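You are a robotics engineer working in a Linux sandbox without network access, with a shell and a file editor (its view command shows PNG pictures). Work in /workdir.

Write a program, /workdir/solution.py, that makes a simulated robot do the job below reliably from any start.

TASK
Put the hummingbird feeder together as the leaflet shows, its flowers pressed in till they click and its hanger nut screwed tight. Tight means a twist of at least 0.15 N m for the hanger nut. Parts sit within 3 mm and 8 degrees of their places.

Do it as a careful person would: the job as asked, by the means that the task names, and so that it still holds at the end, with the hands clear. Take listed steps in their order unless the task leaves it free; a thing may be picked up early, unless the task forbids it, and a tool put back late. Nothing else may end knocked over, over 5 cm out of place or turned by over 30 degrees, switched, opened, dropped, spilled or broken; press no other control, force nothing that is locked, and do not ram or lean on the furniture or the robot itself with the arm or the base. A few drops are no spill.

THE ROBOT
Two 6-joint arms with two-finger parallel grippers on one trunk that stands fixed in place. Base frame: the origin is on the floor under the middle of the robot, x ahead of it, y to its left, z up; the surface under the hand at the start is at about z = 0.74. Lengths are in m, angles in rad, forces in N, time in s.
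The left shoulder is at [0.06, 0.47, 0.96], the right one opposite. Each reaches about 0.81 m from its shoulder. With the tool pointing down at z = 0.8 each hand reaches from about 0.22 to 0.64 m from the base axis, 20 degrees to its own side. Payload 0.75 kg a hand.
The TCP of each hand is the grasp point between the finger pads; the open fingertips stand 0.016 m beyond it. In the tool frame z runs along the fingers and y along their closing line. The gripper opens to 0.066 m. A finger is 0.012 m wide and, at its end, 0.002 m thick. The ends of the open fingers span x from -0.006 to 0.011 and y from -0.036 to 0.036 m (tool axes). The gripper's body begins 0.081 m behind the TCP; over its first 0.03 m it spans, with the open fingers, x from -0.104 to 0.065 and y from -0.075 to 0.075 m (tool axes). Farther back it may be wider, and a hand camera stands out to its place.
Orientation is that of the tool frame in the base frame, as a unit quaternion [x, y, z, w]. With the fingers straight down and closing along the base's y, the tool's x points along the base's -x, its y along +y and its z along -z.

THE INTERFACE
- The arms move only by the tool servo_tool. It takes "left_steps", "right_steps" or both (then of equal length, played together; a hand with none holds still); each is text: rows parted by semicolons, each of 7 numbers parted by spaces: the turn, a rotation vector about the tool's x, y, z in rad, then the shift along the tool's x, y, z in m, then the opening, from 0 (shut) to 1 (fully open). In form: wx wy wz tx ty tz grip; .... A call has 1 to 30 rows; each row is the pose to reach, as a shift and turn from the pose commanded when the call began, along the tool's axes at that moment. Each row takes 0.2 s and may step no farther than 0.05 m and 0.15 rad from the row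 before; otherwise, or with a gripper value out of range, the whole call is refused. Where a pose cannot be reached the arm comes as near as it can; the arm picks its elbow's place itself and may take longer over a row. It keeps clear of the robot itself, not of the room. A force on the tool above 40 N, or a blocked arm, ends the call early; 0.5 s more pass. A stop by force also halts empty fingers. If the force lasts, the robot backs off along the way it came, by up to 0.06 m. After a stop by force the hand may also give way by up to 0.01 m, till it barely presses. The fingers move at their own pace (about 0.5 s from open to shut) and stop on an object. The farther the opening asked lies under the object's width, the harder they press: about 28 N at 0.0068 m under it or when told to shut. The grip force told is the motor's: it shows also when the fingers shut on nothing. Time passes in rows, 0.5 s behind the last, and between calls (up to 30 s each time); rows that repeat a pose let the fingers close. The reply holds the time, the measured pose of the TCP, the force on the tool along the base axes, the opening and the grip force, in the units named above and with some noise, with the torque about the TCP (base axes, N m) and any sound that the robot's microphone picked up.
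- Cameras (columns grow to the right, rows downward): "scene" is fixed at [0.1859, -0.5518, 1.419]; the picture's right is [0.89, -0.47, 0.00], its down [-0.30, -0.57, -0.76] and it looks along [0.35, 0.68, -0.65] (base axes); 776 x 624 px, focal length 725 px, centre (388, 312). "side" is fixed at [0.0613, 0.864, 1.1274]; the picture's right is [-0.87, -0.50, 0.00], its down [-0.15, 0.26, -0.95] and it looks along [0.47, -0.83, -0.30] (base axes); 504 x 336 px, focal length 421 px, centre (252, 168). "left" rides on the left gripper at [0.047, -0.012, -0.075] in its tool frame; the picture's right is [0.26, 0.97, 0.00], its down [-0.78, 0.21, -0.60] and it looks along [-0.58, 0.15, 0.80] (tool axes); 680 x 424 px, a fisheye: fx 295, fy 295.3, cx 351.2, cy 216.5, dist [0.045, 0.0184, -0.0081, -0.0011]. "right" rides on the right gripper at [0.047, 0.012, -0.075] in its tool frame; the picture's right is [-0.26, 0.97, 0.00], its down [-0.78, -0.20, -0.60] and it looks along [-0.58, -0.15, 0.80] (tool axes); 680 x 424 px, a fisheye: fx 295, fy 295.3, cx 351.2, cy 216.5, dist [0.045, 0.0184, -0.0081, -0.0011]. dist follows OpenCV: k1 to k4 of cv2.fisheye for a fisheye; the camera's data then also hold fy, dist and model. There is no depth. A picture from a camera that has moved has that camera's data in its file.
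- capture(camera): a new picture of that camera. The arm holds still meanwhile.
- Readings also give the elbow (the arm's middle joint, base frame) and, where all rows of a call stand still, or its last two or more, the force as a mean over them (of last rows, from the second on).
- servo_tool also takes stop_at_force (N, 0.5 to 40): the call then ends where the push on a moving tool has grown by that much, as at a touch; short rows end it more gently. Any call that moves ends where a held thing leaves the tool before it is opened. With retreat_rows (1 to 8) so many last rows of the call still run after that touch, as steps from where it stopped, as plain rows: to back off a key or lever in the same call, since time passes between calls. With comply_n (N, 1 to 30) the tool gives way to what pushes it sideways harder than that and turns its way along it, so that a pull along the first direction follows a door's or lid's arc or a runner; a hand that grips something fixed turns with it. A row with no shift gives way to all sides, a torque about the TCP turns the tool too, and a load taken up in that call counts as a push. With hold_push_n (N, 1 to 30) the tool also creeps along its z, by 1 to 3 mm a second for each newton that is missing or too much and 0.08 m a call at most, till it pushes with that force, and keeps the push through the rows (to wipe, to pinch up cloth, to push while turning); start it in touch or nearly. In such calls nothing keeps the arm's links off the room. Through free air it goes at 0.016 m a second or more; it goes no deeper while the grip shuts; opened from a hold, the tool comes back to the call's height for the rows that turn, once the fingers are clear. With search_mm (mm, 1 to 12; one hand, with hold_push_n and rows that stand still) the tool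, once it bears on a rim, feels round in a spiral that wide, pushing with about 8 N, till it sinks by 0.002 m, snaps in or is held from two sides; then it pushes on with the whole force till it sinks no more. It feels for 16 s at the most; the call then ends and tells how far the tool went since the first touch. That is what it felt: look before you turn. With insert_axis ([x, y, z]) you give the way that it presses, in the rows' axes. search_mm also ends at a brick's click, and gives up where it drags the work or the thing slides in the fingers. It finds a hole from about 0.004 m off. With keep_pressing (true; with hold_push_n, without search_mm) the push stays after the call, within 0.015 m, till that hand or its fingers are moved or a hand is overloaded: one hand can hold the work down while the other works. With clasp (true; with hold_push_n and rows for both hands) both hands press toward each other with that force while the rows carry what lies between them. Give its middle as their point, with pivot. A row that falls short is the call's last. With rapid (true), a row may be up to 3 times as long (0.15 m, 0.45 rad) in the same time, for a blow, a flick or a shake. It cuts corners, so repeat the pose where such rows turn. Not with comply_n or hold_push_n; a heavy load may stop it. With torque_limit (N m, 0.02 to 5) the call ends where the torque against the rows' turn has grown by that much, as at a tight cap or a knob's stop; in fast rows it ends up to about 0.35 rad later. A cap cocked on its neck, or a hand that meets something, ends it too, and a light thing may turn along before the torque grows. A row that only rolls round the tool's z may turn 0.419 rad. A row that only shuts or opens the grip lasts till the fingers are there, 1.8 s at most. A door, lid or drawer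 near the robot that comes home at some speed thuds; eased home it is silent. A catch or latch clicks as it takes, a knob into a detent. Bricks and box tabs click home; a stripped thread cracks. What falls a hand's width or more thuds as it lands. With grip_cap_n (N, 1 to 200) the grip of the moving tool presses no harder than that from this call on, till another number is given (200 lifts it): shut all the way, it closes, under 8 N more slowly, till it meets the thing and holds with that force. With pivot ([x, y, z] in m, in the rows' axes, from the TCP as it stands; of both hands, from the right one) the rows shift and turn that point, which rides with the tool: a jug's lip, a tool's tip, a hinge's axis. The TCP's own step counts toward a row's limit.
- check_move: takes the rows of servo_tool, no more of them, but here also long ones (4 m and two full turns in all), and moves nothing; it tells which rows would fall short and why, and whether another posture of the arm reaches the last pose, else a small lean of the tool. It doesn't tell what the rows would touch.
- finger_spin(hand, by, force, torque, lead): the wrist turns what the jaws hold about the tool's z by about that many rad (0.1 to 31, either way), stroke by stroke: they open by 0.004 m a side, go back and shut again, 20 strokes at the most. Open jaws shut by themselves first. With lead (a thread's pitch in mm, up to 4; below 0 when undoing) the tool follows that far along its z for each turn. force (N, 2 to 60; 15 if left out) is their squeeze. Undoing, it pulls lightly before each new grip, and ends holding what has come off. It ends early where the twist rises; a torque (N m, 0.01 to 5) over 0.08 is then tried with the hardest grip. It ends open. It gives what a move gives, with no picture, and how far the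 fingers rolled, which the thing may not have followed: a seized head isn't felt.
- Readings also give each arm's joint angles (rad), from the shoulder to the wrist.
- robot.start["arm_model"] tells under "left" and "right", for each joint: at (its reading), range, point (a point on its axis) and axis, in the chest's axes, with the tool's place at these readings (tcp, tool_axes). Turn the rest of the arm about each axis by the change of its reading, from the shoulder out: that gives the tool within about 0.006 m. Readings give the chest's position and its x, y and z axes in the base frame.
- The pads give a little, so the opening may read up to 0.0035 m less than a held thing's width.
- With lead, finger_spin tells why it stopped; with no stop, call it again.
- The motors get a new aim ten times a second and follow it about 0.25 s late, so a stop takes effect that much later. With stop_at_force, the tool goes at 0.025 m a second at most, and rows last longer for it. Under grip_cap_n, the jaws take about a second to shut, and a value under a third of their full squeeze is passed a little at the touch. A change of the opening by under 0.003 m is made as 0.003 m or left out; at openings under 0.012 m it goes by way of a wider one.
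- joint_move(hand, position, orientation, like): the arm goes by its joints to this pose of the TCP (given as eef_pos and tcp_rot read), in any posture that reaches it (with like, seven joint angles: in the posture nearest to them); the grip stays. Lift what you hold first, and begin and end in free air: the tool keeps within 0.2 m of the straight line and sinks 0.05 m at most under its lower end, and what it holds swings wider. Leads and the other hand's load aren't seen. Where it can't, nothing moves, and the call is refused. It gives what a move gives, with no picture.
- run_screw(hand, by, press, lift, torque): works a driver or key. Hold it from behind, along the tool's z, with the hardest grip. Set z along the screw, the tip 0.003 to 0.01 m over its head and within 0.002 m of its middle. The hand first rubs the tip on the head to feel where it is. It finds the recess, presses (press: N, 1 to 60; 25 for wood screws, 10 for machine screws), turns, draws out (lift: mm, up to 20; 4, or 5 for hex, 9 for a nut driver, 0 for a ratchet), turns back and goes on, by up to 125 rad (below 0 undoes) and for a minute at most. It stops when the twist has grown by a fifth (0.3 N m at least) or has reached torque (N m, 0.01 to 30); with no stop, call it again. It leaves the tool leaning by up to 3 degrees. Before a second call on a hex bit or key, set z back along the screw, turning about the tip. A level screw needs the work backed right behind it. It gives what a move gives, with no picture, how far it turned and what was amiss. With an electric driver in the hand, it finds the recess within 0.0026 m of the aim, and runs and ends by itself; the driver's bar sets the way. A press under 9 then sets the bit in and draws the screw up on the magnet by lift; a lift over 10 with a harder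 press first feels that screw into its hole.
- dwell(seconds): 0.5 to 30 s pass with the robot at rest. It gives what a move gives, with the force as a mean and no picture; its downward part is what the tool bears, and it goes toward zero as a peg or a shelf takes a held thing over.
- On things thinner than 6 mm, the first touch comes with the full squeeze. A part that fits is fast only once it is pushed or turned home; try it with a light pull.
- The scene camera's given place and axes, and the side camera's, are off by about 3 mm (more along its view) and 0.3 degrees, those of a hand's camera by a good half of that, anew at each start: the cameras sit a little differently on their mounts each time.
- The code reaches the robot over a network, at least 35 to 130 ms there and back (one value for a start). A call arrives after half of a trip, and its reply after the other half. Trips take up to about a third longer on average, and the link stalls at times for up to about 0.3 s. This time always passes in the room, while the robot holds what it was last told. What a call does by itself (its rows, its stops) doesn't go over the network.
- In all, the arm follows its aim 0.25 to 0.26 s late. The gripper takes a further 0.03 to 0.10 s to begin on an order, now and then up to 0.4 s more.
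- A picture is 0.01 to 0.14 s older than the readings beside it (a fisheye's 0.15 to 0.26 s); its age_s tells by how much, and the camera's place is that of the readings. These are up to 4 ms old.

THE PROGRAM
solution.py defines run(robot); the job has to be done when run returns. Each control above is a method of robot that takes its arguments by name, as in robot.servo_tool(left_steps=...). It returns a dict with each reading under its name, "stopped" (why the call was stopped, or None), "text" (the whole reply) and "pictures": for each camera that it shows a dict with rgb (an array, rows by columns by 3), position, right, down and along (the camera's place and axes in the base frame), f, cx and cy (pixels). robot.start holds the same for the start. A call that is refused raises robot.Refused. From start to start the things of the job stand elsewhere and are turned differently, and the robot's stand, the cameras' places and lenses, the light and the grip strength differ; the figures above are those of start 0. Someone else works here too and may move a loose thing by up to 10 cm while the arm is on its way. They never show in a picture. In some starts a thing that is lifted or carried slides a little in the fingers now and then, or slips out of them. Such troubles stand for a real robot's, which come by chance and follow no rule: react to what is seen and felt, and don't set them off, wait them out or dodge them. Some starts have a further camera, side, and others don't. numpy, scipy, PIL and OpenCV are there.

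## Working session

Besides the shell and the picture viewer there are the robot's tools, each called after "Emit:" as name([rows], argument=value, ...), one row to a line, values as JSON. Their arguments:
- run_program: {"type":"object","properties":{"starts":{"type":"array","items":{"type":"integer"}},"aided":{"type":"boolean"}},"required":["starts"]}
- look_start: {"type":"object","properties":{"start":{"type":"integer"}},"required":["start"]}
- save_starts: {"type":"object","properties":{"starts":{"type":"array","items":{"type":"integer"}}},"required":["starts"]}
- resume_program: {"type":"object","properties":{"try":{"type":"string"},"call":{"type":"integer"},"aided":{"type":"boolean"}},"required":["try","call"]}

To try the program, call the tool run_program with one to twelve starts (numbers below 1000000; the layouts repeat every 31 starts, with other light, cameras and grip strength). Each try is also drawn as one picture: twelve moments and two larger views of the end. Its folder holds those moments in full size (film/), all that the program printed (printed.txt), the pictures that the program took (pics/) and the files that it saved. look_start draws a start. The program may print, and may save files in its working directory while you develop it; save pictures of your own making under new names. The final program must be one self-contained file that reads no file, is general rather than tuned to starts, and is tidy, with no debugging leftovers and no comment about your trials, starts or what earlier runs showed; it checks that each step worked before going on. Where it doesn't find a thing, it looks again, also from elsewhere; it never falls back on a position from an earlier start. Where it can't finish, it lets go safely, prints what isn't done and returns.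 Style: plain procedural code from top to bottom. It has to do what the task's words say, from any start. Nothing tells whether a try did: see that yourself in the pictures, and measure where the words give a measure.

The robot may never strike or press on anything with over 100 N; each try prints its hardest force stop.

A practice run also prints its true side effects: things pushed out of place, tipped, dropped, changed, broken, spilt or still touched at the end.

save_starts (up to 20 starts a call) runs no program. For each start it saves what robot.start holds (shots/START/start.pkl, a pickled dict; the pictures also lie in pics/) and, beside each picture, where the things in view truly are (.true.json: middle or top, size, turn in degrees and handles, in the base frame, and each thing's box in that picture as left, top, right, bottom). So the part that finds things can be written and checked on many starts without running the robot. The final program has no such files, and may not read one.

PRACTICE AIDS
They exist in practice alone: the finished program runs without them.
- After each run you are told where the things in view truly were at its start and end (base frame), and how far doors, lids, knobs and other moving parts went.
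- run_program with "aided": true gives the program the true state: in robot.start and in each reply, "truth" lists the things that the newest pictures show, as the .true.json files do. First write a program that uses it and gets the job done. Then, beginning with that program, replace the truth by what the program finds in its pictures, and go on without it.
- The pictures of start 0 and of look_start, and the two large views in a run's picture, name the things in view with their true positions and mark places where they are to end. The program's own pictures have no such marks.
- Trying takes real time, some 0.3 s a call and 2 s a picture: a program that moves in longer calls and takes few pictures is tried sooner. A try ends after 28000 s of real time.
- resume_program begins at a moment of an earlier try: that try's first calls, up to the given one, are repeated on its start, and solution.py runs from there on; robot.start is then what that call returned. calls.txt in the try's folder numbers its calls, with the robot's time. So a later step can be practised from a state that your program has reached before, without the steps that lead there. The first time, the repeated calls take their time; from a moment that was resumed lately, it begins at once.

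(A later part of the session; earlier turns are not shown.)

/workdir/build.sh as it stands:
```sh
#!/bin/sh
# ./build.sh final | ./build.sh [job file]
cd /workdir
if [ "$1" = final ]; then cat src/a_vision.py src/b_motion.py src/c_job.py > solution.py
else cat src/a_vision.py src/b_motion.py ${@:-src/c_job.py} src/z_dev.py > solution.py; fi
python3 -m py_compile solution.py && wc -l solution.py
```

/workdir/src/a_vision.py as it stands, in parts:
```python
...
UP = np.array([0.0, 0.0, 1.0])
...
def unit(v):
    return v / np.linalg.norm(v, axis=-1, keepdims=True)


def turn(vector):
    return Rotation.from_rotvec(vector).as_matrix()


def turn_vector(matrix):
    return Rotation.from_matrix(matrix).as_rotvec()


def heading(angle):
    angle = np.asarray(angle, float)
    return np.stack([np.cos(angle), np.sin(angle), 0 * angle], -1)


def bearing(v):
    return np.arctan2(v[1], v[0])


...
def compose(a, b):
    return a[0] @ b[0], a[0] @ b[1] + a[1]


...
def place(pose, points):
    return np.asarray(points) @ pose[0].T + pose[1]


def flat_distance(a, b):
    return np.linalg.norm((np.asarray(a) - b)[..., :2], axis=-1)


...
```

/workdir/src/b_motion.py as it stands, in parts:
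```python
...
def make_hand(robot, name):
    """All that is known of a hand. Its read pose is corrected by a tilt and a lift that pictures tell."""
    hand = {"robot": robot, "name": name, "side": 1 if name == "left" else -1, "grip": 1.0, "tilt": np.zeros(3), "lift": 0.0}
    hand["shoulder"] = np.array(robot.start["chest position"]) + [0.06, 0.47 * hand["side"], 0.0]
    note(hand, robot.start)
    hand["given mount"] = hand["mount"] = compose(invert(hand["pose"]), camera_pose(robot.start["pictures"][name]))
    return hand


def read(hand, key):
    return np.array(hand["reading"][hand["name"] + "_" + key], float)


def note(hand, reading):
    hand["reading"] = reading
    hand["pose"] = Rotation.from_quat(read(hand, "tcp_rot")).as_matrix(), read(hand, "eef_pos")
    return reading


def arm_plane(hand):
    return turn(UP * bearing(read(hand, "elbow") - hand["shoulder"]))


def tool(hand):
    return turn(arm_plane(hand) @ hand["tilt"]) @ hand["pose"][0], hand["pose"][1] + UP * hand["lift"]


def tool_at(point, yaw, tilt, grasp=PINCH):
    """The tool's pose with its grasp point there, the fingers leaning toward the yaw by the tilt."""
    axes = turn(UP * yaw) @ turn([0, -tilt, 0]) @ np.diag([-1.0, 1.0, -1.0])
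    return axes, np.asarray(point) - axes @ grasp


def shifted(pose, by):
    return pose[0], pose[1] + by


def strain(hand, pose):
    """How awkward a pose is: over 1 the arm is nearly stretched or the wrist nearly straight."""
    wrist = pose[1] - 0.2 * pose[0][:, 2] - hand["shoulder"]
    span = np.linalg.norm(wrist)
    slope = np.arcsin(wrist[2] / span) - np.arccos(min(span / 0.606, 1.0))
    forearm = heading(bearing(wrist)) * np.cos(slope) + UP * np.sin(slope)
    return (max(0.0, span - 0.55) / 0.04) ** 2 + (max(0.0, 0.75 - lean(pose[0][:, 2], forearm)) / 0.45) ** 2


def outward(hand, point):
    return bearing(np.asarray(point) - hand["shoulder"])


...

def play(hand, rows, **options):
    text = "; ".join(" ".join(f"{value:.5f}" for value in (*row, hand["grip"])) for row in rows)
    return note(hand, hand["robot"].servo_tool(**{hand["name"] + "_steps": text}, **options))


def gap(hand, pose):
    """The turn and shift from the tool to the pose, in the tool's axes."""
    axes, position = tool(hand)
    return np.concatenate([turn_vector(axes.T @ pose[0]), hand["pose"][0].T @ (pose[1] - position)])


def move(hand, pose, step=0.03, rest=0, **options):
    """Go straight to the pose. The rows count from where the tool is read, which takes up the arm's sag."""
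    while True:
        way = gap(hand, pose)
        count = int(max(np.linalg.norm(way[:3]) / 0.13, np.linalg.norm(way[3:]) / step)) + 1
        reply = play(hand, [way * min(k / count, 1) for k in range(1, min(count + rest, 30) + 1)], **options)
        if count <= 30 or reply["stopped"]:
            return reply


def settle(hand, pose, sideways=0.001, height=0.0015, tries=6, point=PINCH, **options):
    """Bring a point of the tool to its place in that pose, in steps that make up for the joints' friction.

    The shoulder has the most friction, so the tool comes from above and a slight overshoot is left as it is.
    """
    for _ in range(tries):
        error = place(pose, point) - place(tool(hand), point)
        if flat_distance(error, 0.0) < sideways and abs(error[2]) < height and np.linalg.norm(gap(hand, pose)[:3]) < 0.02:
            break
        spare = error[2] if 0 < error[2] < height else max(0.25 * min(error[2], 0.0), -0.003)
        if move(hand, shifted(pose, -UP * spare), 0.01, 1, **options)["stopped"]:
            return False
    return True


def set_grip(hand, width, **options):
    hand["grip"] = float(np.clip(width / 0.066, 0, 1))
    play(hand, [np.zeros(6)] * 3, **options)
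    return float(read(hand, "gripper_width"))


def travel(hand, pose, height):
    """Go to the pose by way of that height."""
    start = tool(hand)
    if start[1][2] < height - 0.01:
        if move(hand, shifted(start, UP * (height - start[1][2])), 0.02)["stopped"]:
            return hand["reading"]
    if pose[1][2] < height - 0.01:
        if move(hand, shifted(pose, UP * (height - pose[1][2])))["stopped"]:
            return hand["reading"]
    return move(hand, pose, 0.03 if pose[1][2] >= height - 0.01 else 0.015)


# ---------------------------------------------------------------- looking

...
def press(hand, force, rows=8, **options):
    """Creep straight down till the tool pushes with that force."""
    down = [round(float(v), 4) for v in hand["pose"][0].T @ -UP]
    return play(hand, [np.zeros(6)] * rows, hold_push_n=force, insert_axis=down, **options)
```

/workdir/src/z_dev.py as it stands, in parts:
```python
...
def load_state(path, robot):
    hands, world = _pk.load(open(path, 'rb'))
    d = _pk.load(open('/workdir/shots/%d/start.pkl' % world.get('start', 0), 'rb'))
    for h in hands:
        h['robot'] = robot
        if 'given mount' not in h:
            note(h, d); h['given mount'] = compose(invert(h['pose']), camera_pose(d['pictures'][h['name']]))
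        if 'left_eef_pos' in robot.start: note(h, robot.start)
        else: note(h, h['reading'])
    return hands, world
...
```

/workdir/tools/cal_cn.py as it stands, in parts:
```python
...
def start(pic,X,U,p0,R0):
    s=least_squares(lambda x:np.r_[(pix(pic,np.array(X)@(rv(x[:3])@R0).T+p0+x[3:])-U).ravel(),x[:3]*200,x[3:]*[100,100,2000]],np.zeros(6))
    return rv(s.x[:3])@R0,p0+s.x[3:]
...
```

View /workdir/view/g.png

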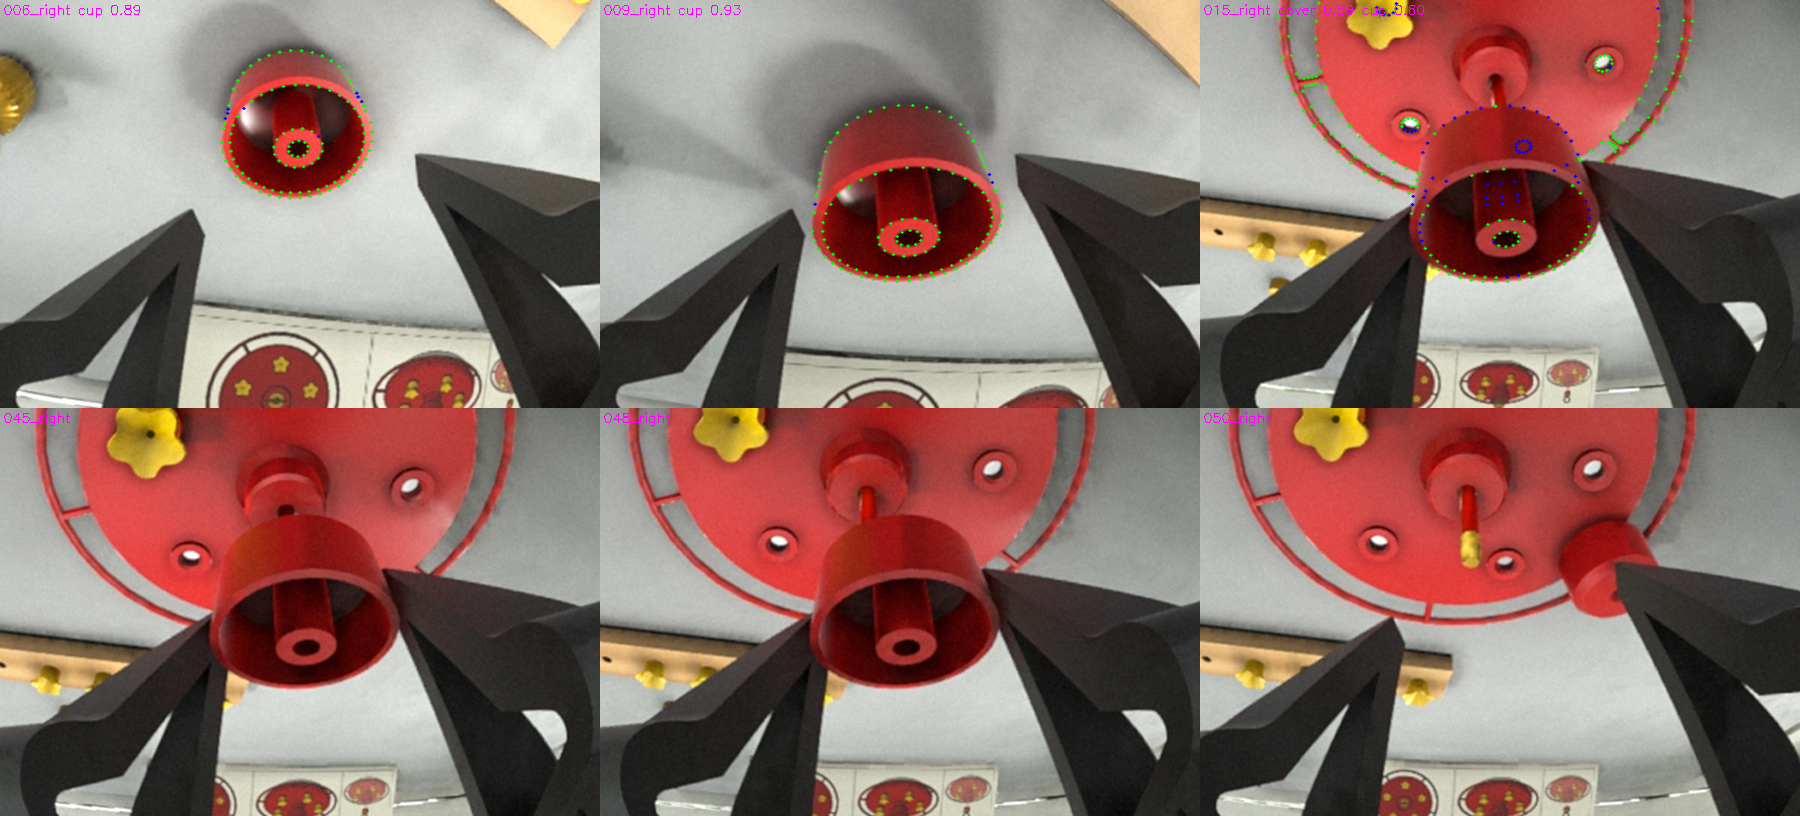

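```bash
cd /workdir
cat > exp/e9.py <<'E'
J=[0,1,3,4,5,6]
def fk(m,q,chest=np.array([0,0,.96])):
    R=np.eye(3); t=np.zeros(3); A=[];Pp=[]
    for j,a in zip(J,q):
        ax=unit(np.array(m['axis'][j])); pt=np.array(m['point'][j])
        A.append(R@ax); Pp.append(R@pt+t); Q=turn(ax*(a-m['at'][j]))
        t=R@(pt-Q@pt)+t; R=R@Q
    p=R@m['tcp']+t; A=np.array(A)
    return p+chest,R@Rotation.from_matrix(np.array(m['tool_axes']).T).as_matrix(),np.vstack([np.cross(A,p-np.array(Pp)).T,A.T])
def run(robot):
    np.set_printoptions(formatter={'float':lambda x:'%5.1f'%x})
    right = make_hand(robot, 'right'); left = make_hand(robot, 'left'); m = robot.start['arm_model']['right']
    move(left, tool_at([0.33, 0.3, 0.97], 0.0, 0.0))
    move(right, tool_at([0.28, 0.0, 0.86], 0.6, 0.0)); move(right, tool_at([0.28, 0.0, 0.82], 0.6, 0.0))
    q0 = read(right, 'joint angles')[J]; Jc = fk(m, q0)[2]; P0 = right['pose']; print(q0 * 1e3)
    def show(tag):
        p = right['pose']; dq = np.linalg.solve(Jc, np.r_[p[1] - P0[1], turn_vector(p[0] @ P0[0].T)])
        print(tag, 'q', (read(right, 'joint angles')[J] - q0) * 1e3, 'F', read(right, 'contact_force'), 'tau', Jc.T @ np.r_[read(right, 'contact_force'), read(right, 'torque')] * 10)
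    for i in range(4): note(right, robot.dwell(seconds=0.5 if i < 3 else 5)); show('dwell   ')
    for j, d in ((2, 3), (4, 3), (1, 4), (0, 2)):
        c = 0
        for s in [1] * 10 + [-1] * 14 + [1] * 4:
            e = Jc[:, j] * d * s * 1e-3; R = right['pose'][0]; c += d * s
            play(right, [np.r_[R.T @ e[3:], R.T @ e[:3]]] * 2); show('j%d %4d' % (j, c))
E
./build.sh exp/e9.py
```

```text
659 solution.py
```

Emit:
run_program(starts=[0])

```text
start 0: the program ran to its end; ended at 123 s after 119 calls; force stops 0; side effects: none; picture: runs/013_start0/film.png
truly, at the start (base frame, m): feeder dish middle [0.535, 0.095, 0.789], turned -121.0 degrees; feeder cover middle [0.42, 0.371, 0.755], turned -109.0 degrees; ant moat cup middle [0.571, -0.108, 0.754], turned -122.0 degrees; flower port middle [0.483, -0.061, 0.761], turned -92.0 degrees; flower port middle [0.481, -0.108, 0.761], turned -92.0 degrees; flower port middle [0.479, -0.155, 0.761], turned -92.0 degrees; flower port middle [0.477, -0.202, 0.761], turned -92.0 degrees; flower port middle [0.475, -0.249, 0.761], turned -92.0 degrees; hanger nut middle [0.583, -0.219, 0.766], turned -119.0 degrees; flower holder middle [0.479, -0.155, 0.749], turned -92.0 degrees
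truly, at the end (base frame, m): feeder dish middle [0.535, 0.095, 0.789], turned -121.0 degrees; feeder cover middle [0.42, 0.371, 0.755], turned -109.0 degrees; ant moat cup middle [0.571, -0.108, 0.754], turned -122.0 degrees; flower port middle [0.483, -0.061, 0.761], turned -92.0 degrees; flower port middle [0.481, -0.108, 0.761], turned -92.0 degrees; flower port middle [0.479, -0.155, 0.761], turned -92.0 degrees; flower port middle [0.477, -0.202, 0.761], turned -92.0 degrees; flower port middle [0.475, -0.249, 0.761], turned -92.0 degrees; hanger nut middle [0.583, -0.219, 0.766], turned -119.0 degrees; flower holder middle [0.479, -0.155, 0.749], turned -92.0 degrees
-2.6  -1.6  -3.8  -0.9  -2.5   0.3]
j0   14 q [  9.0   9.0   7.0   3.0  -6.0  -1.0] F [  0.1   0.3  -0.1] tau [ -0.1  -0.3  -1.2   0.8  -1.1   0.3]
j0   16 q [ 12.0   9.0   7.0   3.0  -6.0  -1.0] F [  0.2   0.3  -0.8] tau [ -0.9   3.4   0.8   0.3  -1.1   0.6]
j0   18 q [ 12.0   9.0   7.0   3.0  -6.0  -1.0] F [  1.1   0.3   0.2] tau [ -5.0  -1.9  -2.8  -1.4  -1.4   0.4]
j0   20 q [ 16.0   9.0   7.0   3.0  -6.0  -1.0] F [  0.2  -0.1   1.0] tau [ -1.3  -4.7  -2.3   0.0   0.5   0.1]
j0   18 q [ 16.0   9.0   7.0   3.0  -6.0  -1.0] F [ -0.1   0.0   0.9] tau [  0.4  -5.0  -2.7   0.5  -0.2   0.1]
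j0   16 q [ 16.0   9.0   7.0   3.0  -6.0  -1.0] F [  0.5   0.5  -0.2] tau [ -1.4   0.1  -1.6  -0.2  -1.5   0.1]
j0   14 q [ 16.0   9.0   7.0   3.0  -6.0  -3.0] F [  0.9   0.9   1.1] tau [ -3.3  -7.3  -6.8  -0.1  -2.4   1.0]
j0   12 q [ 16.0   9.0   7.0   3.0  -6.0  -3.0] F [ -0.2   2.6  -0.1] tau [  6.2  -1.8  -6.2   2.9  -3.9   0.6]
j0   10 q [ 16.0   9.0   7.0   3.0  -6.0  -3.0] F [  0.6   3.5  -0.5] tau [  4.1  -1.1  -8.6   2.4  -6.2   0.9]
j0    8 q [ 14.0   9.0   7.0   3.0  -6.0  -5.0] F [  0.7   2.7   0.1] tau [  1.7  -3.3  -8.1   1.8  -4.8   1.0]
j0    6 q [ 12.0   9.0   7.0   3.0  -6.0  -5.0] F [  0.5   2.0  -0.4] tau [  3.1  -0.1  -4.8   0.8  -3.7  -1.0]
j0    4 q [  9.0   9.0   9.0   3.0  -6.0  -5.0] F [  0.7   3.8   1.0] tau [  5.1  -9.3 -13.7   2.2  -6.8   0.1]
j0    2 q [  9.0   9.0   9.0   3.0  -6.0  -5.0] F [  1.0   2.7   0.1] tau [  1.1  -3.8  -8.8   0.7  -5.3   0.2]
j0    0 q [  5.0   9.0   9.0   3.0  -6.0  -5.0] F [  0.4   3.7   0.5] tau [  5.3  -6.2 -11.4   3.1  -6.2   1.1]
j0   -2 q [  5.0   9.0   9.0   3.0  -6.0  -5.0] F [  0.6   2.7   0.2] tau [  3.7  -3.9  -8.4   1.1  -4.9  -0.5]
j0   -4 q [  4.0   9.0   9.0   3.0  -6.0  -5.0] F [  0.8   2.7   0.3] tau [  2.9  -4.3  -8.7   0.6  -4.8  -0.6]
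j0   -6 q [  0.0   9.0   9.0   3.0  -6.0  -5.0] F [  0.6   3.1  -0.2] tau [  4.0  -1.9  -8.0   1.5  -5.2   0.1]
j0   -8 q [  0.0   9.0   9.0   3.0  -6.0  -5.0] F [  0.5   2.7  -1.4] tau [  3.7   5.3  -3.0   1.4  -4.0   0.0]
j0   -6 q [  0.0   9.0   9.0   3.0  -6.0  -5.0] F [  0.8   3.4  -0.2] tau [  3.8  -2.3  -9.1   1.7  -5.9   0.0]
j0   -4 q [ -2.0   9.0   9.0   3.0  -6.0  -5.0] F [  1.0   2.6   0.9] tau [  1.8  -7.7 -10.6  -0.0  -5.0  -0.7]
j0   -2 q [ -2.0   9.0   9.0   3.0  -6.0  -5.0] F [  1.2   2.3   0.7] tau [ -0.0  -5.8  -8.8  -0.3  -4.0  -0.5]
j0    0 q [ -2.0   9.0   9.0   3.0  -6.0  -5.0] F [  0.9   0.4  -0.7] tau [ -3.0   2.7  -0.4  -1.5  -1.6  -0.4]
```

```bash
cd /workdir && sed -n '1,89p' runs/013_start0/printed.txt | sed 's/F \[[^]]*\]//; s/\.0//g; s/  */ /g' | cut -c1-80 | pr -2 -t -w 150
```

```text
[1129 733 1213 0 1182 525]						   j4 21 q [ 2 9 3 0 28 -1] tau [ -2 9.2 31.2 -0.3 21.4 -0.3]
dwell q [ 0 0 2 0 -2 0] tau [ 3.4 -18.3 -13.5 1.3 -2.7 0.7]		   j4 18 q [ 2 9 3 0 17 -1] tau [ -1.5 -8.8 -8.2 -0.1 -2.2 -0.1]
dwell q [ 0 0 2 0 -2 0] tau [ -2.5 -10.2 -7.1 -1.1 -0.8 0.5]		   j4 15 q [ 2 9 3 0 17 -1] tau [ 2.4 0.1 4 1 2.5 -0.1]
dwell q [ 0 2 2 0 -2 0] tau [ -1.3 -14.8 -9.4 -0.7 -0.7 0.3]		   j4 12 q [ 2 9 2 0 17 -1] tau [ -3 3.9 22.7 -1.2 16.6 -0.5]
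dwell q [ 0 2 3 2 -2 -1] tau [ 5.2 -12.6 -5.7 1.7 1.3 0.5]		   j4 9 q [ 2 9 2 0 8 -1] tau [ -2.5 -7.5 -6.6 -0.7 -1.6 -0.2]
j2 3 q [ 0 2 3 2 -4 -1] tau [ -2.9 -15 -11.9 -1 -2.7 -0.1]		   j4 6 q [ 2 9 2 0 8 -1] tau [ -2 -4 -4.5 -0.6 -1.3 -0.3]
j2 6 q [ 0 4 9 2 0 -3] tau [ -0.6 -4.6 12.4 0.4 11.6 1.1]		   j4 3 q [ 2 9 2 0 8 -1] tau [ 3 2.4 10.7 1.5 7.4 -0.2]
j2 9 q [ 0 4 9 2 -2 -3] tau [ -1.6 -9.5 -11.3 -0 -4.7 0.8]		   j4 0 q [ 2 9 2 0 0 -1] tau [ 0.8 0.4 -1.2 0.7 -0.7 -0.2]
j2 12 q [ 0 4 10 2 1 -3] tau [ -7.8 -3.2 9.7 -3.2 8.8 -0.4]		   j4 -3 q [ 2 9 2 0 0 -1] tau [ -0.6 3.5 13.9 0.2 9.4 0]
j2 15 q [ 0 4 12 2 1 -3] tau [ -2.8 -14.9 -9.8 -1.4 -1.4 -0.4]		   j4 -6 q [ 2 9 2 0 0 -1] tau [ 2 -1.1 11.3 1.1 9.4 0]
j2 18 q [ 0 5 21 2 -7 -3] tau [ 4.9 -14.7 -17.6 1.7 -7.7 -0.4]		   j4 -9 q [ 2 9 2 0 -9 -1] tau [ -4.2 -0 -1.8 -1.1 -0.7 -0.4]
j2 21 q [ 0 5 21 2 1 -3] tau [ -7.2 -10.9 -2.8 -2.7 2.6 -0.4]		   j4 -12 q [ 2 9 2 0 -9 -1] tau [ -1.8 -3.3 -1.6 -0.4 0.8 -0.1]
j2 24 q [ 0 5 26 2 -2 -3] tau [ -0.1 -13.5 -17.5 0.1 -7.9 0.1]		   j4 -9 q [ 2 9 2 0 -9 -1] tau [ -1.3 -6.3 -6.9 -0.6 -2.2 -0.3]
j2 27 q [ 0 5 28 2 -4 -3] tau [ 2 -11 -15.9 0.3 -7.8 -0.6]		   j4 -6 q [ 2 9 3 0 -6 -1] tau [ 0.3 2.2 11.2 0.3 7.9 0.2]
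j2 30 q [ 0 5 31 2 1 -3] tau [ 3.3 -3.1 5.9 0.5 5.6 -0.6]		   j4 -3 q [ 2 9 3 0 -4 -1] tau [ 3.2 -5.3 -4.8 1.5 -1.3 0.2]
j2 27 q [ 0 5 31 2 7 -3] tau [ -5.2 3.4 19.1 -2.3 14 -0.6]		   j4 0 q [ 2 9 3 0 -7 -1] tau [ 3.9 -9.4 -21.8 1.4 -13.1 0]
j2 24 q [ 0 5 30 2 7 -1] tau [ 2.9 9.5 30 1.3 19.8 -0.5]		   j1 4 q [ 2 9 5 0 -4 -1] tau [ 2.9 -7.4 -10.3 1.3 -5.1 0.3]
j2 21 q [ 0 5 30 2 -2 -1] tau [ -2.1 3.5 13.8 -0.5 10.6 -0.2]		   j1 8 q [ 2 9 5 0 -4 -1] tau [ 1.2 -0.9 7.3 0.4 5.8 -0.3]
j2 18 q [ 0 5 30 2 0 -1] tau [ -2.3 14.5 33.4 -0.9 20.8 -0.5]		   j1 12 q [ 2 17 3 0 7 -1] tau [ -0.8 6.9 33.3 -0.1 23.9 0.1]
j2 15 q [ 0 5 23 2 5 -1] tau [ -1.1 17.8 37.8 -0.4 22.8 -0.6]		   j1 16 q [ 2 19 3 0 1 -1] tau [ -3.9 -0.3 9.8 -1.5 8.8 -0.1]
j2 12 q [ 2 5 23 0 1 -1] tau [ -2.4 10.4 28.3 -0.6 18.4 -0.3]		   j1 20 q [ 2 23 3 0 -4 -1] tau [ -2.6 -4.8 10.5 -1.2 10.3 -0.1]
j2 9 q [ 2 7 17 0 5 -1] tau [ -2.2 9.8 29.8 -0.9 20 -0.6]		   j1 24 q [ 2 24 3 0 -2 -1] tau [ -3.1 -10.2 5.4 -0.9 9.2 -0.2]
j2 6 q [ 2 7 14 0 1 -1] tau [ -0.1 -1.9 5.8 0.1 5.9 -0.3]		   j1 28 q [ 2 33 3 0 5 -1] tau [ 1.4 6 29.8 0.4 21.5 0.1]
j2 3 q [ 2 7 14 0 1 -1] tau [ -2.6 12.9 27.8 -1 16.7 -0.6]		   j1 32 q [ 2 35 3 0 3 -1] tau [ 1.1 -6.2 12.9 -0.1 13.8 -0.6]
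j2 0 q [ 2 7 10 0 0 -1] tau [ -3.5 7 21.5 -1.4 14.9 -0.6]		   j1 36 q [ 2 37 3 0 -6 -1] tau [ 0.8 -6.9 6.1 0.4 7.7 -0.1]
j2 -3 q [ 2 7 7 0 3 -1] tau [ -3.4 15.4 32.7 -1.4 19.7 -0.6]		   j1 40 q [ 2 42 3 0 -2 -1] tau [ 2.8 -7.1 7.7 0.5 9.9 -0.4]
j2 -6 q [ 2 7 5 0 1 -1] tau [ -1.4 8.9 23.7 -0.2 15.7 -0.5]		   j1 36 q [ 2 42 3 0 0 -1] tau [ -0.9 5.5 18.4 -0.5 12.4 -0.2]
j2 -9 q [ 2 7 -2 0 5 -1] tau [ -3 12.9 32.8 -0.6 20.8 -0.2]		   j1 32 q [ 2 42 2 0 7 -1] tau [ -2.7 5.6 26.5 -1.1 19 -0.2]
j2 -12 q [ 2 7 -2 0 1 -1] tau [ -0.7 7 18.6 -0 12.5 -0.5]		   j1 28 q [ 2 42 2 0 5 -1] tau [ -1.4 8.3 12.4 -0.3 6.5 -0.3]
j2 -9 q [ 2 7 -2 0 -2 -1] tau [ -2.5 -1.7 -0.3 -0.6 1.4 -0.3]		   j1 24 q [ 4 42 2 0 7 -1] tau [ -0.3 11.5 19.3 -0.3 10.4 -0.2]
j2 -6 q [ 2 7 0 0 1 -1] tau [ 1.1 2.5 16.8 0.1 12.1 -0.6]		   j1 20 q [ 4 42 2 5 1 -1] tau [ 5.6 6.4 -4 1.3 -6.3 0.2]
j2 -3 q [ 2 7 -2 0 1 -1] tau [ -2 -2.6 -2 -0.8 0.2 -0.4]		   j1 16 q [ 2 42 2 5 1 -1] tau [ 1.3 2.2 -20 1.1 -16.9 0.5]
j2 0 q [ 2 7 7 0 -7 -1] tau [ -0.4 -12.4 -23.5 -0.6 -13.4 -0.4]		   j1 12 q [ 2 42 2 5 3 -1] tau [ 0.1 12.1 -11.3 0.5 -15.2 0.3]
j4 3 q [ 2 7 7 0 0 -1] tau [ -2.1 -0.4 0.7 -1 0.9 -0.5]			   j1 8 q [ 2 37 2 5 -2 -1] tau [ -1.4 -1.6 -28.8 0.4 -22.3 0.5]
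j4 6 q [ 2 7 7 0 -2 -1] tau [ -2 -10.7 -21.3 -0.5 -12.4 -0.2]		   j1 4 q [ 2 35 2 5 5 -1] tau [ -0.4 15.6 0.1 0.9 -7.2 0.3]
j4 9 q [ 2 7 7 0 7 -1] tau [ -7.4 1.1 12.1 -2.8 8.9 -0.3]		   j1 0 q [ 2 31 2 5 3 -1] tau [ 1.3 16 -6.8 0.9 -13.1 0.1]
j4 12 q [ 2 7 7 0 7 -1] tau [ -0.6 -0.8 -2.9 -0.7 -1.6 -0.7]		   j1 -4 q [ 2 26 2 5 3 -1] tau [ -0 10.9 -15 1.1 -16.9 0.7]
j4 15 q [ 2 7 7 0 15 -1] tau [ -1.2 5.7 15.2 -0.3 9.5 -0.1]		   j1 -8 q [ 2 17 3 3 -2 -1] tau [ 0.6 -2.5 -34.5 0.5 -26.8 0.2]
j4 18 q [ 2 7 7 0 15 -1] tau [ -3.7 5.7 15.8 -1.3 10.1 -0.4]		   j1 -12 q [ 2 17 3 3 1 -1] tau [ -0.9 8.2 -12 -0 -13.9 -0.1]
j4 21 q [ 2 7 7 0 15 -1] tau [ -2.9 -4.4 -2.2 -1.5 0.3 -0.6]		   j1 -16 q [ 2 9 5 3 -4 -1] tau [ 1.8 -1.7 -32.5 1.2 -25.5 0.2]
j4 24 q [ 2 7 5 0 22 -1] tau [ 1.6 0.3 11.4 0.3 8.6 -0.8]		   j1 -12 q [ 2 9 5 3 -2 -1] tau [ 1.3 3.4 -10.8 0.7 -10.8 -0.2]
j4 27 q [ 2 7 5 0 22 -1] tau [ 1.2 -2.9 -3.3 0.7 -1.3 0.1]		   j1 -8 q [ 2 9 5 3 -6 -1] tau [ -4 -3.6 -21.8 -1 -16 0.2]
j4 30 q [ 2 9 5 0 34 -1] tau [ 3.9 10.5 29.7 1.3 19 -0.1]		   j1 -4 q [ 2 9 5 3 -2 -1] tau [ 1 5.6 1.6 0.4 -1.5 0.1]
j4 27 q [ 2 9 3 0 34 -1] tau [ 3.6 4.5 25.2 1.2 18.3 -0.1]		   j1 0 q [ 2 9 5 3 -4 -1] tau [ -2.1 -4 -6.7 -0.8 -3.8 -0.2]
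j4 24 q [ 2 9 3 0 26 -1] tau [ 0.1 0.7 14 0 11.5 -0.4]
```

```bash
cd /workdir
python3 - <<'E'
s=open('src/b_motion.py').read()
a=s.index('def play('); b=s.index('def set_grip')
s=s[:a]+'''def play(hand, rows, **options):
    text = "; ".join(" ".join(f"{value:.5f}" for value in (*row, hand["grip"])) for row in rows)
    return note(hand, hand["robot"].servo_tool(**{hand["name"] + "_steps": text}, **options))


def take_up(hand, wanted):
    """The extra joint turns that cross the friction's dead band, and the row that makes them."""
    extra = np.where(abs(wanted) > 0.0015, DEAD_BAND * np.sign(wanted) - hand["slack"], 0.0)
    axes, position = hand["pose"]
    across = arm_plane(hand)[:, 1]
    joints = (UP, hand["shoulder"]), (across, hand["shoulder"]), (across, read(hand, "elbow"))
    twists = [np.concatenate([axis @ axes, np.cross(axis, position - point) @ axes]) for axis, point in joints]
    return extra, extra @ twists


def move(hand, pose, step=0.03, rest=0, **options):
    """Go straight to the pose. The rows count from where the tool is read, which takes up the arm's sag."""
    while True:
        start, now = hand["pose"], tool(hand)
        way = np.concatenate([turn_vector(now[0].T @ pose[0]), (pose[1] - now[1]) @ start[0]])
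        count = int(max(np.linalg.norm(way[:3]) / 0.11, np.linalg.norm(way[3:]) / step)) + 1
        rows = [way * min(k / count, 1) for k in range(1, min(count + rest, 30) + 1)]
        angles = arm_angles(hand, start)
        wanted = arm_angles(hand, compose(start, (turn(rows[-1][:3]), rows[-1][3:]))) - angles
        extra, row = take_up(hand, wanted)
        reply = play(hand, np.array(rows) + row, **options)
        slack = hand["slack"] + wanted + extra - (arm_angles(hand, hand["pose"]) - angles)
        hand["slack"] = np.clip(slack, -DEAD_BAND, DEAD_BAND)
        if count <= 30 or reply["stopped"]:
            return not reply["stopped"]


def descend(hand, pose, point, sideways=0.001, creep=0.0007, tries=10):
    """Lower a point of the tool to its place in that pose, in steps that each also put it right sideways.

    The tool never goes back up on the way, so that the shoulder's friction keeps its side.
    """
    for _ in range(tries):
        error = place(pose, point) - place(tool(hand), point)
        there = flat_distance(error, 0.0) < sideways
        if error[2] > -0.001 and (there or error[2] > 0.001):
            break
        drop = max(creep, -error[2] * (0.7 if there else 0.5), -error[2] - 0.012)
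        if not move(hand, shifted(pose, UP * (-error[2] - drop)), 0.01, 1):
            return False
    return True


'''+s[b:]
s=s.replace('''def strain(hand, pose):
    """How awkward a pose is: over 1 the arm is nearly stretched or the wrist nearly straight."""
    wrist = pose[1] - 0.2 * pose[0][:, 2] - hand["shoulder"]
    span = np.linalg.norm(wrist)
    slope = np.arcsin(wrist[2] / span) - np.arccos(min(span / 0.606, 1.0))
    forearm = heading(bearing(wrist)) * np.cos(slope) + UP * np.sin(slope)
''','''def wrist(hand, pose):
    return pose[1] - 0.2 * pose[0][:, 2] - hand["shoulder"]


def arm_angles(hand, pose):
    """The turn of the shoulder, its dip and the bend of the elbow."""
    w = wrist(hand, pose)
    half = np.arccos(min(np.linalg.norm(w) / 0.606, 0.999))
    return np.array([bearing(w), -np.arcsin(unit(w)[2]) - half, 2 * half])


def strain(hand, pose):
    """How awkward a pose is: over 1 the arm is nearly stretched or the wrist nearly straight."""
    span, angles = np.linalg.norm(wrist(hand, pose)), arm_angles(hand, pose)
    forearm = heading(angles[0]) * np.cos(angles[1] + angles[2]) - UP * np.sin(angles[1] + angles[2])
''')
s=s.replace('"lift": 0.0}','"lift": 0.0,\n            "slack": np.zeros(3)}')
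a=s.index('def travel'); b=s.index('# ---------------------------------------------------------------- looking')
s=s[:a]+'''def travel(hand, pose, height):
    """Go to the pose by way of that height."""
    start = tool(hand)
    stops = [shifted(p, UP * (height - p[1][2])) for p in (start, pose) if p[1][2] < height - 0.01]
    return all(move(hand, stop, 0.025) for stop in stops + [pose])


'''+s[b:]
open('src/b_motion.py','w').write(s)
s=open('src/a_vision.py').read()
s=s.replace('PINCH =','DEAD_BAND = np.array([0.003, 0.011, 0.005])\nPINCH =')
open('src/a_vision.py','w').write(s)
s=open('src/z_dev.py').read()
s=s.replace("        h['robot'] = robot\n","        h['robot'] = robot; h.setdefault('slack', np.zeros(3))\n")
open('src/z_dev.py','w').write(s)
E
cat > exp/e10.py <<'E'
def run(robot):
    np.set_printoptions(formatter={'float':lambda x:'%4.1f'%x})
    right = make_hand(robot, 'right'); left = make_hand(robot, 'left')
    move(left, tool_at([0.33, 0.3, 0.97], 0.0, 0.0))
    rng = np.random.default_rng(0); _move = globals()['move']; tr_ = []
    def mv(*a, **k):
        r = _move(*a, **k); tr_.append(place(tool(right), pt)); return r
    pt = np.array([0.003, 0, 0.03])
    for i in range(12):
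        p = np.array([0.29, 0.0, 0.80]) + rng.uniform(-0.05, 0.05, 3) * [1, 1, 0]
        pose = tool_at(p, outward(right, p) - rng.uniform(0.2, 0.8), rng.choice([0, 0.25]), pt)
        _move(right, shifted(pose, UP * 0.07))
        globals()['move'] = mv; tr_.clear()
        mv(right, shifted(pose, UP * 0.03), 0.015)
        descend(right, shifted(pose, UP * 0.002), pt, 0.0008)
        globals()['move'] = _move
        press(right, 3, 2); tr_.append(place(tool(right), pt))
        A = arm_plane(right); E = (np.array(tr_) - p) @ A * 1e3
        s = place(tool(right), pt); move(right, shifted(tool(right), UP * 0.015), 0.008, 1)
        print(' '.join('%s' % e for e in E), 'lift', (place(tool(right), pt) - s) @ A * 1e3)
E
./build.sh exp/e10.py
```

```text
673 solution.py
```

Emit:
run_program(starts=[0], aided=true)

```text
start 0: the program ran to its end; ended at 106 s after 93 calls; force stops 0; side effects: none; picture: runs/014_start0/film.png
truly, at the start (base frame, m): feeder dish middle [0.535, 0.095, 0.789], turned -121.0 degrees; feeder cover middle [0.42, 0.371, 0.755], turned -109.0 degrees; ant moat cup middle [0.571, -0.108, 0.754], turned -122.0 degrees; flower port middle [0.483, -0.061, 0.761], turned -92.0 degrees; flower port middle [0.481, -0.108, 0.761], turned -92.0 degrees; flower port middle [0.479, -0.155, 0.761], turned -92.0 degrees; flower port middle [0.477, -0.202, 0.761], turned -92.0 degrees; flower port middle [0.475, -0.249, 0.761], turned -92.0 degrees; hanger nut middle [0.583, -0.219, 0.766], turned -119.0 degrees; flower holder middle [0.479, -0.155, 0.749], turned -92.0 degrees
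truly, at the end (base frame, m): feeder dish middle [0.535, 0.095, 0.789], turned -121.0 degrees; feeder cover middle [0.42, 0.371, 0.755], turned -109.0 degrees; ant moat cup middle [0.571, -0.108, 0.754], turned -122.0 degrees; flower port middle [0.483, -0.061, 0.761], turned -92.0 degrees; flower port middle [0.481, -0.108, 0.761], turned -92.0 degrees; flower port middle [0.479, -0.155, 0.761], turned -92.0 degrees; flower port middle [0.477, -0.202, 0.761], turned -92.0 degrees; flower port middle [0.475, -0.249, 0.761], turned -92.0 degrees; hanger nut middle [0.583, -0.219, 0.766], turned -119.0 degrees; flower holder middle [0.479, -0.155, 0.749], turned -92.0 degrees
[ 3.9 -1.4 29.5] [-0.9  0.4  5.7] [-0.9  1.8  1.9] [-1.5  0.1 -0.9] [ 0.3 -0.0 -1.0] lift [-7.6  0.1  0.3]
[ 4.1 -0.8 35.5] [ 0.9  1.4 14.4] [-1.3  0.1  8.2] [ 0.0  1.8  3.4] [-0.4  0.2  2.1] [-0.5  0.2 -1.9] lift [-2.8 -0.5  8.3]
[ 2.7 -0.4 32.6] [-1.4  0.4 12.1] [-0.5  1.8  5.4] [-1.4  1.2  0.7] [-1.1  1.4 -3.7] lift [-1.9 -0.8  7.0]
[-2.0 -1.0 35.0] [-1.8 -1.0 12.6] [-0.7  0.7  3.9] [ 0.2 -0.7  3.1] [-0.3  0.4  2.3] [-0.2  0.3 -0.8] lift [-3.4  0.3  8.0]
[ 3.3  0.2 37.2] [ 0.5 -0.2 13.3] [-0.6  1.4  4.2] [-1.8  0.3  0.7] [-0.6  0.5 -1.3] lift [-5.1 -0.3  7.2]
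[ 2.9  0.6 34.4] [-0.4  1.0 12.6] [-0.4  1.0  7.3] [-1.2 -0.3  1.7] [-1.3 -0.4  1.4] [ 0.8  1.2  0.8] [ 1.7  0.9 -2.2] lift [-2.7 -0.7  6.7]
[ 4.4 -3.4 38.7] [ 1.1  0.5 14.2] [ 0.1  0.8  7.6] [-0.2  1.0  3.4] [ 0.0 -0.2  1.2] [-0.1 -0.3 -2.4] lift [-3.2 -0.3  6.6]
[ 5.3  3.3 38.4] [-0.2  0.9 14.2] [-0.7  0.4  6.6] [-1.2  0.1  2.1] [-1.1 -0.2  1.1] [-0.3 -0.1 -0.9] [ 0.8 -0.2 -4.4] lift [-2.8 -0.5  6.5]
[ 2.2 -2.7 35.6] [ 0.0 -0.9 14.2] [-0.3 -0.5  6.4] [-2.9  0.3 -0.0] [-2.1  0.7 -3.5] lift [-1.9  0.5  8.1]
[-0.9  0.6 35.5] [ 0.4 -0.1 12.8] [-1.0 -0.5  4.0] [-2.3  0.4  1.9] [ 0.9 -0.2  0.2] [ 2.3 -0.2 -1.3] lift [-4.2 -0.4  7.2]
[ 1.4  0.3 31.3] [-0.6  0.5 12.2] [-1.2  0.1  1.7] [-1.8  0.1 -1.8] [-0.6  0.1 -5.9] lift [-3.7  0.2  7.0]
[ 1.4  1.3 34.7] [-1.1  1.1 12.6] [-1.5 -0.6  4.8] [-0.5 -0.4  2.4] [ 0.3 -0.2 -0.9] lift [-2.5 -0.2  8.5]
```

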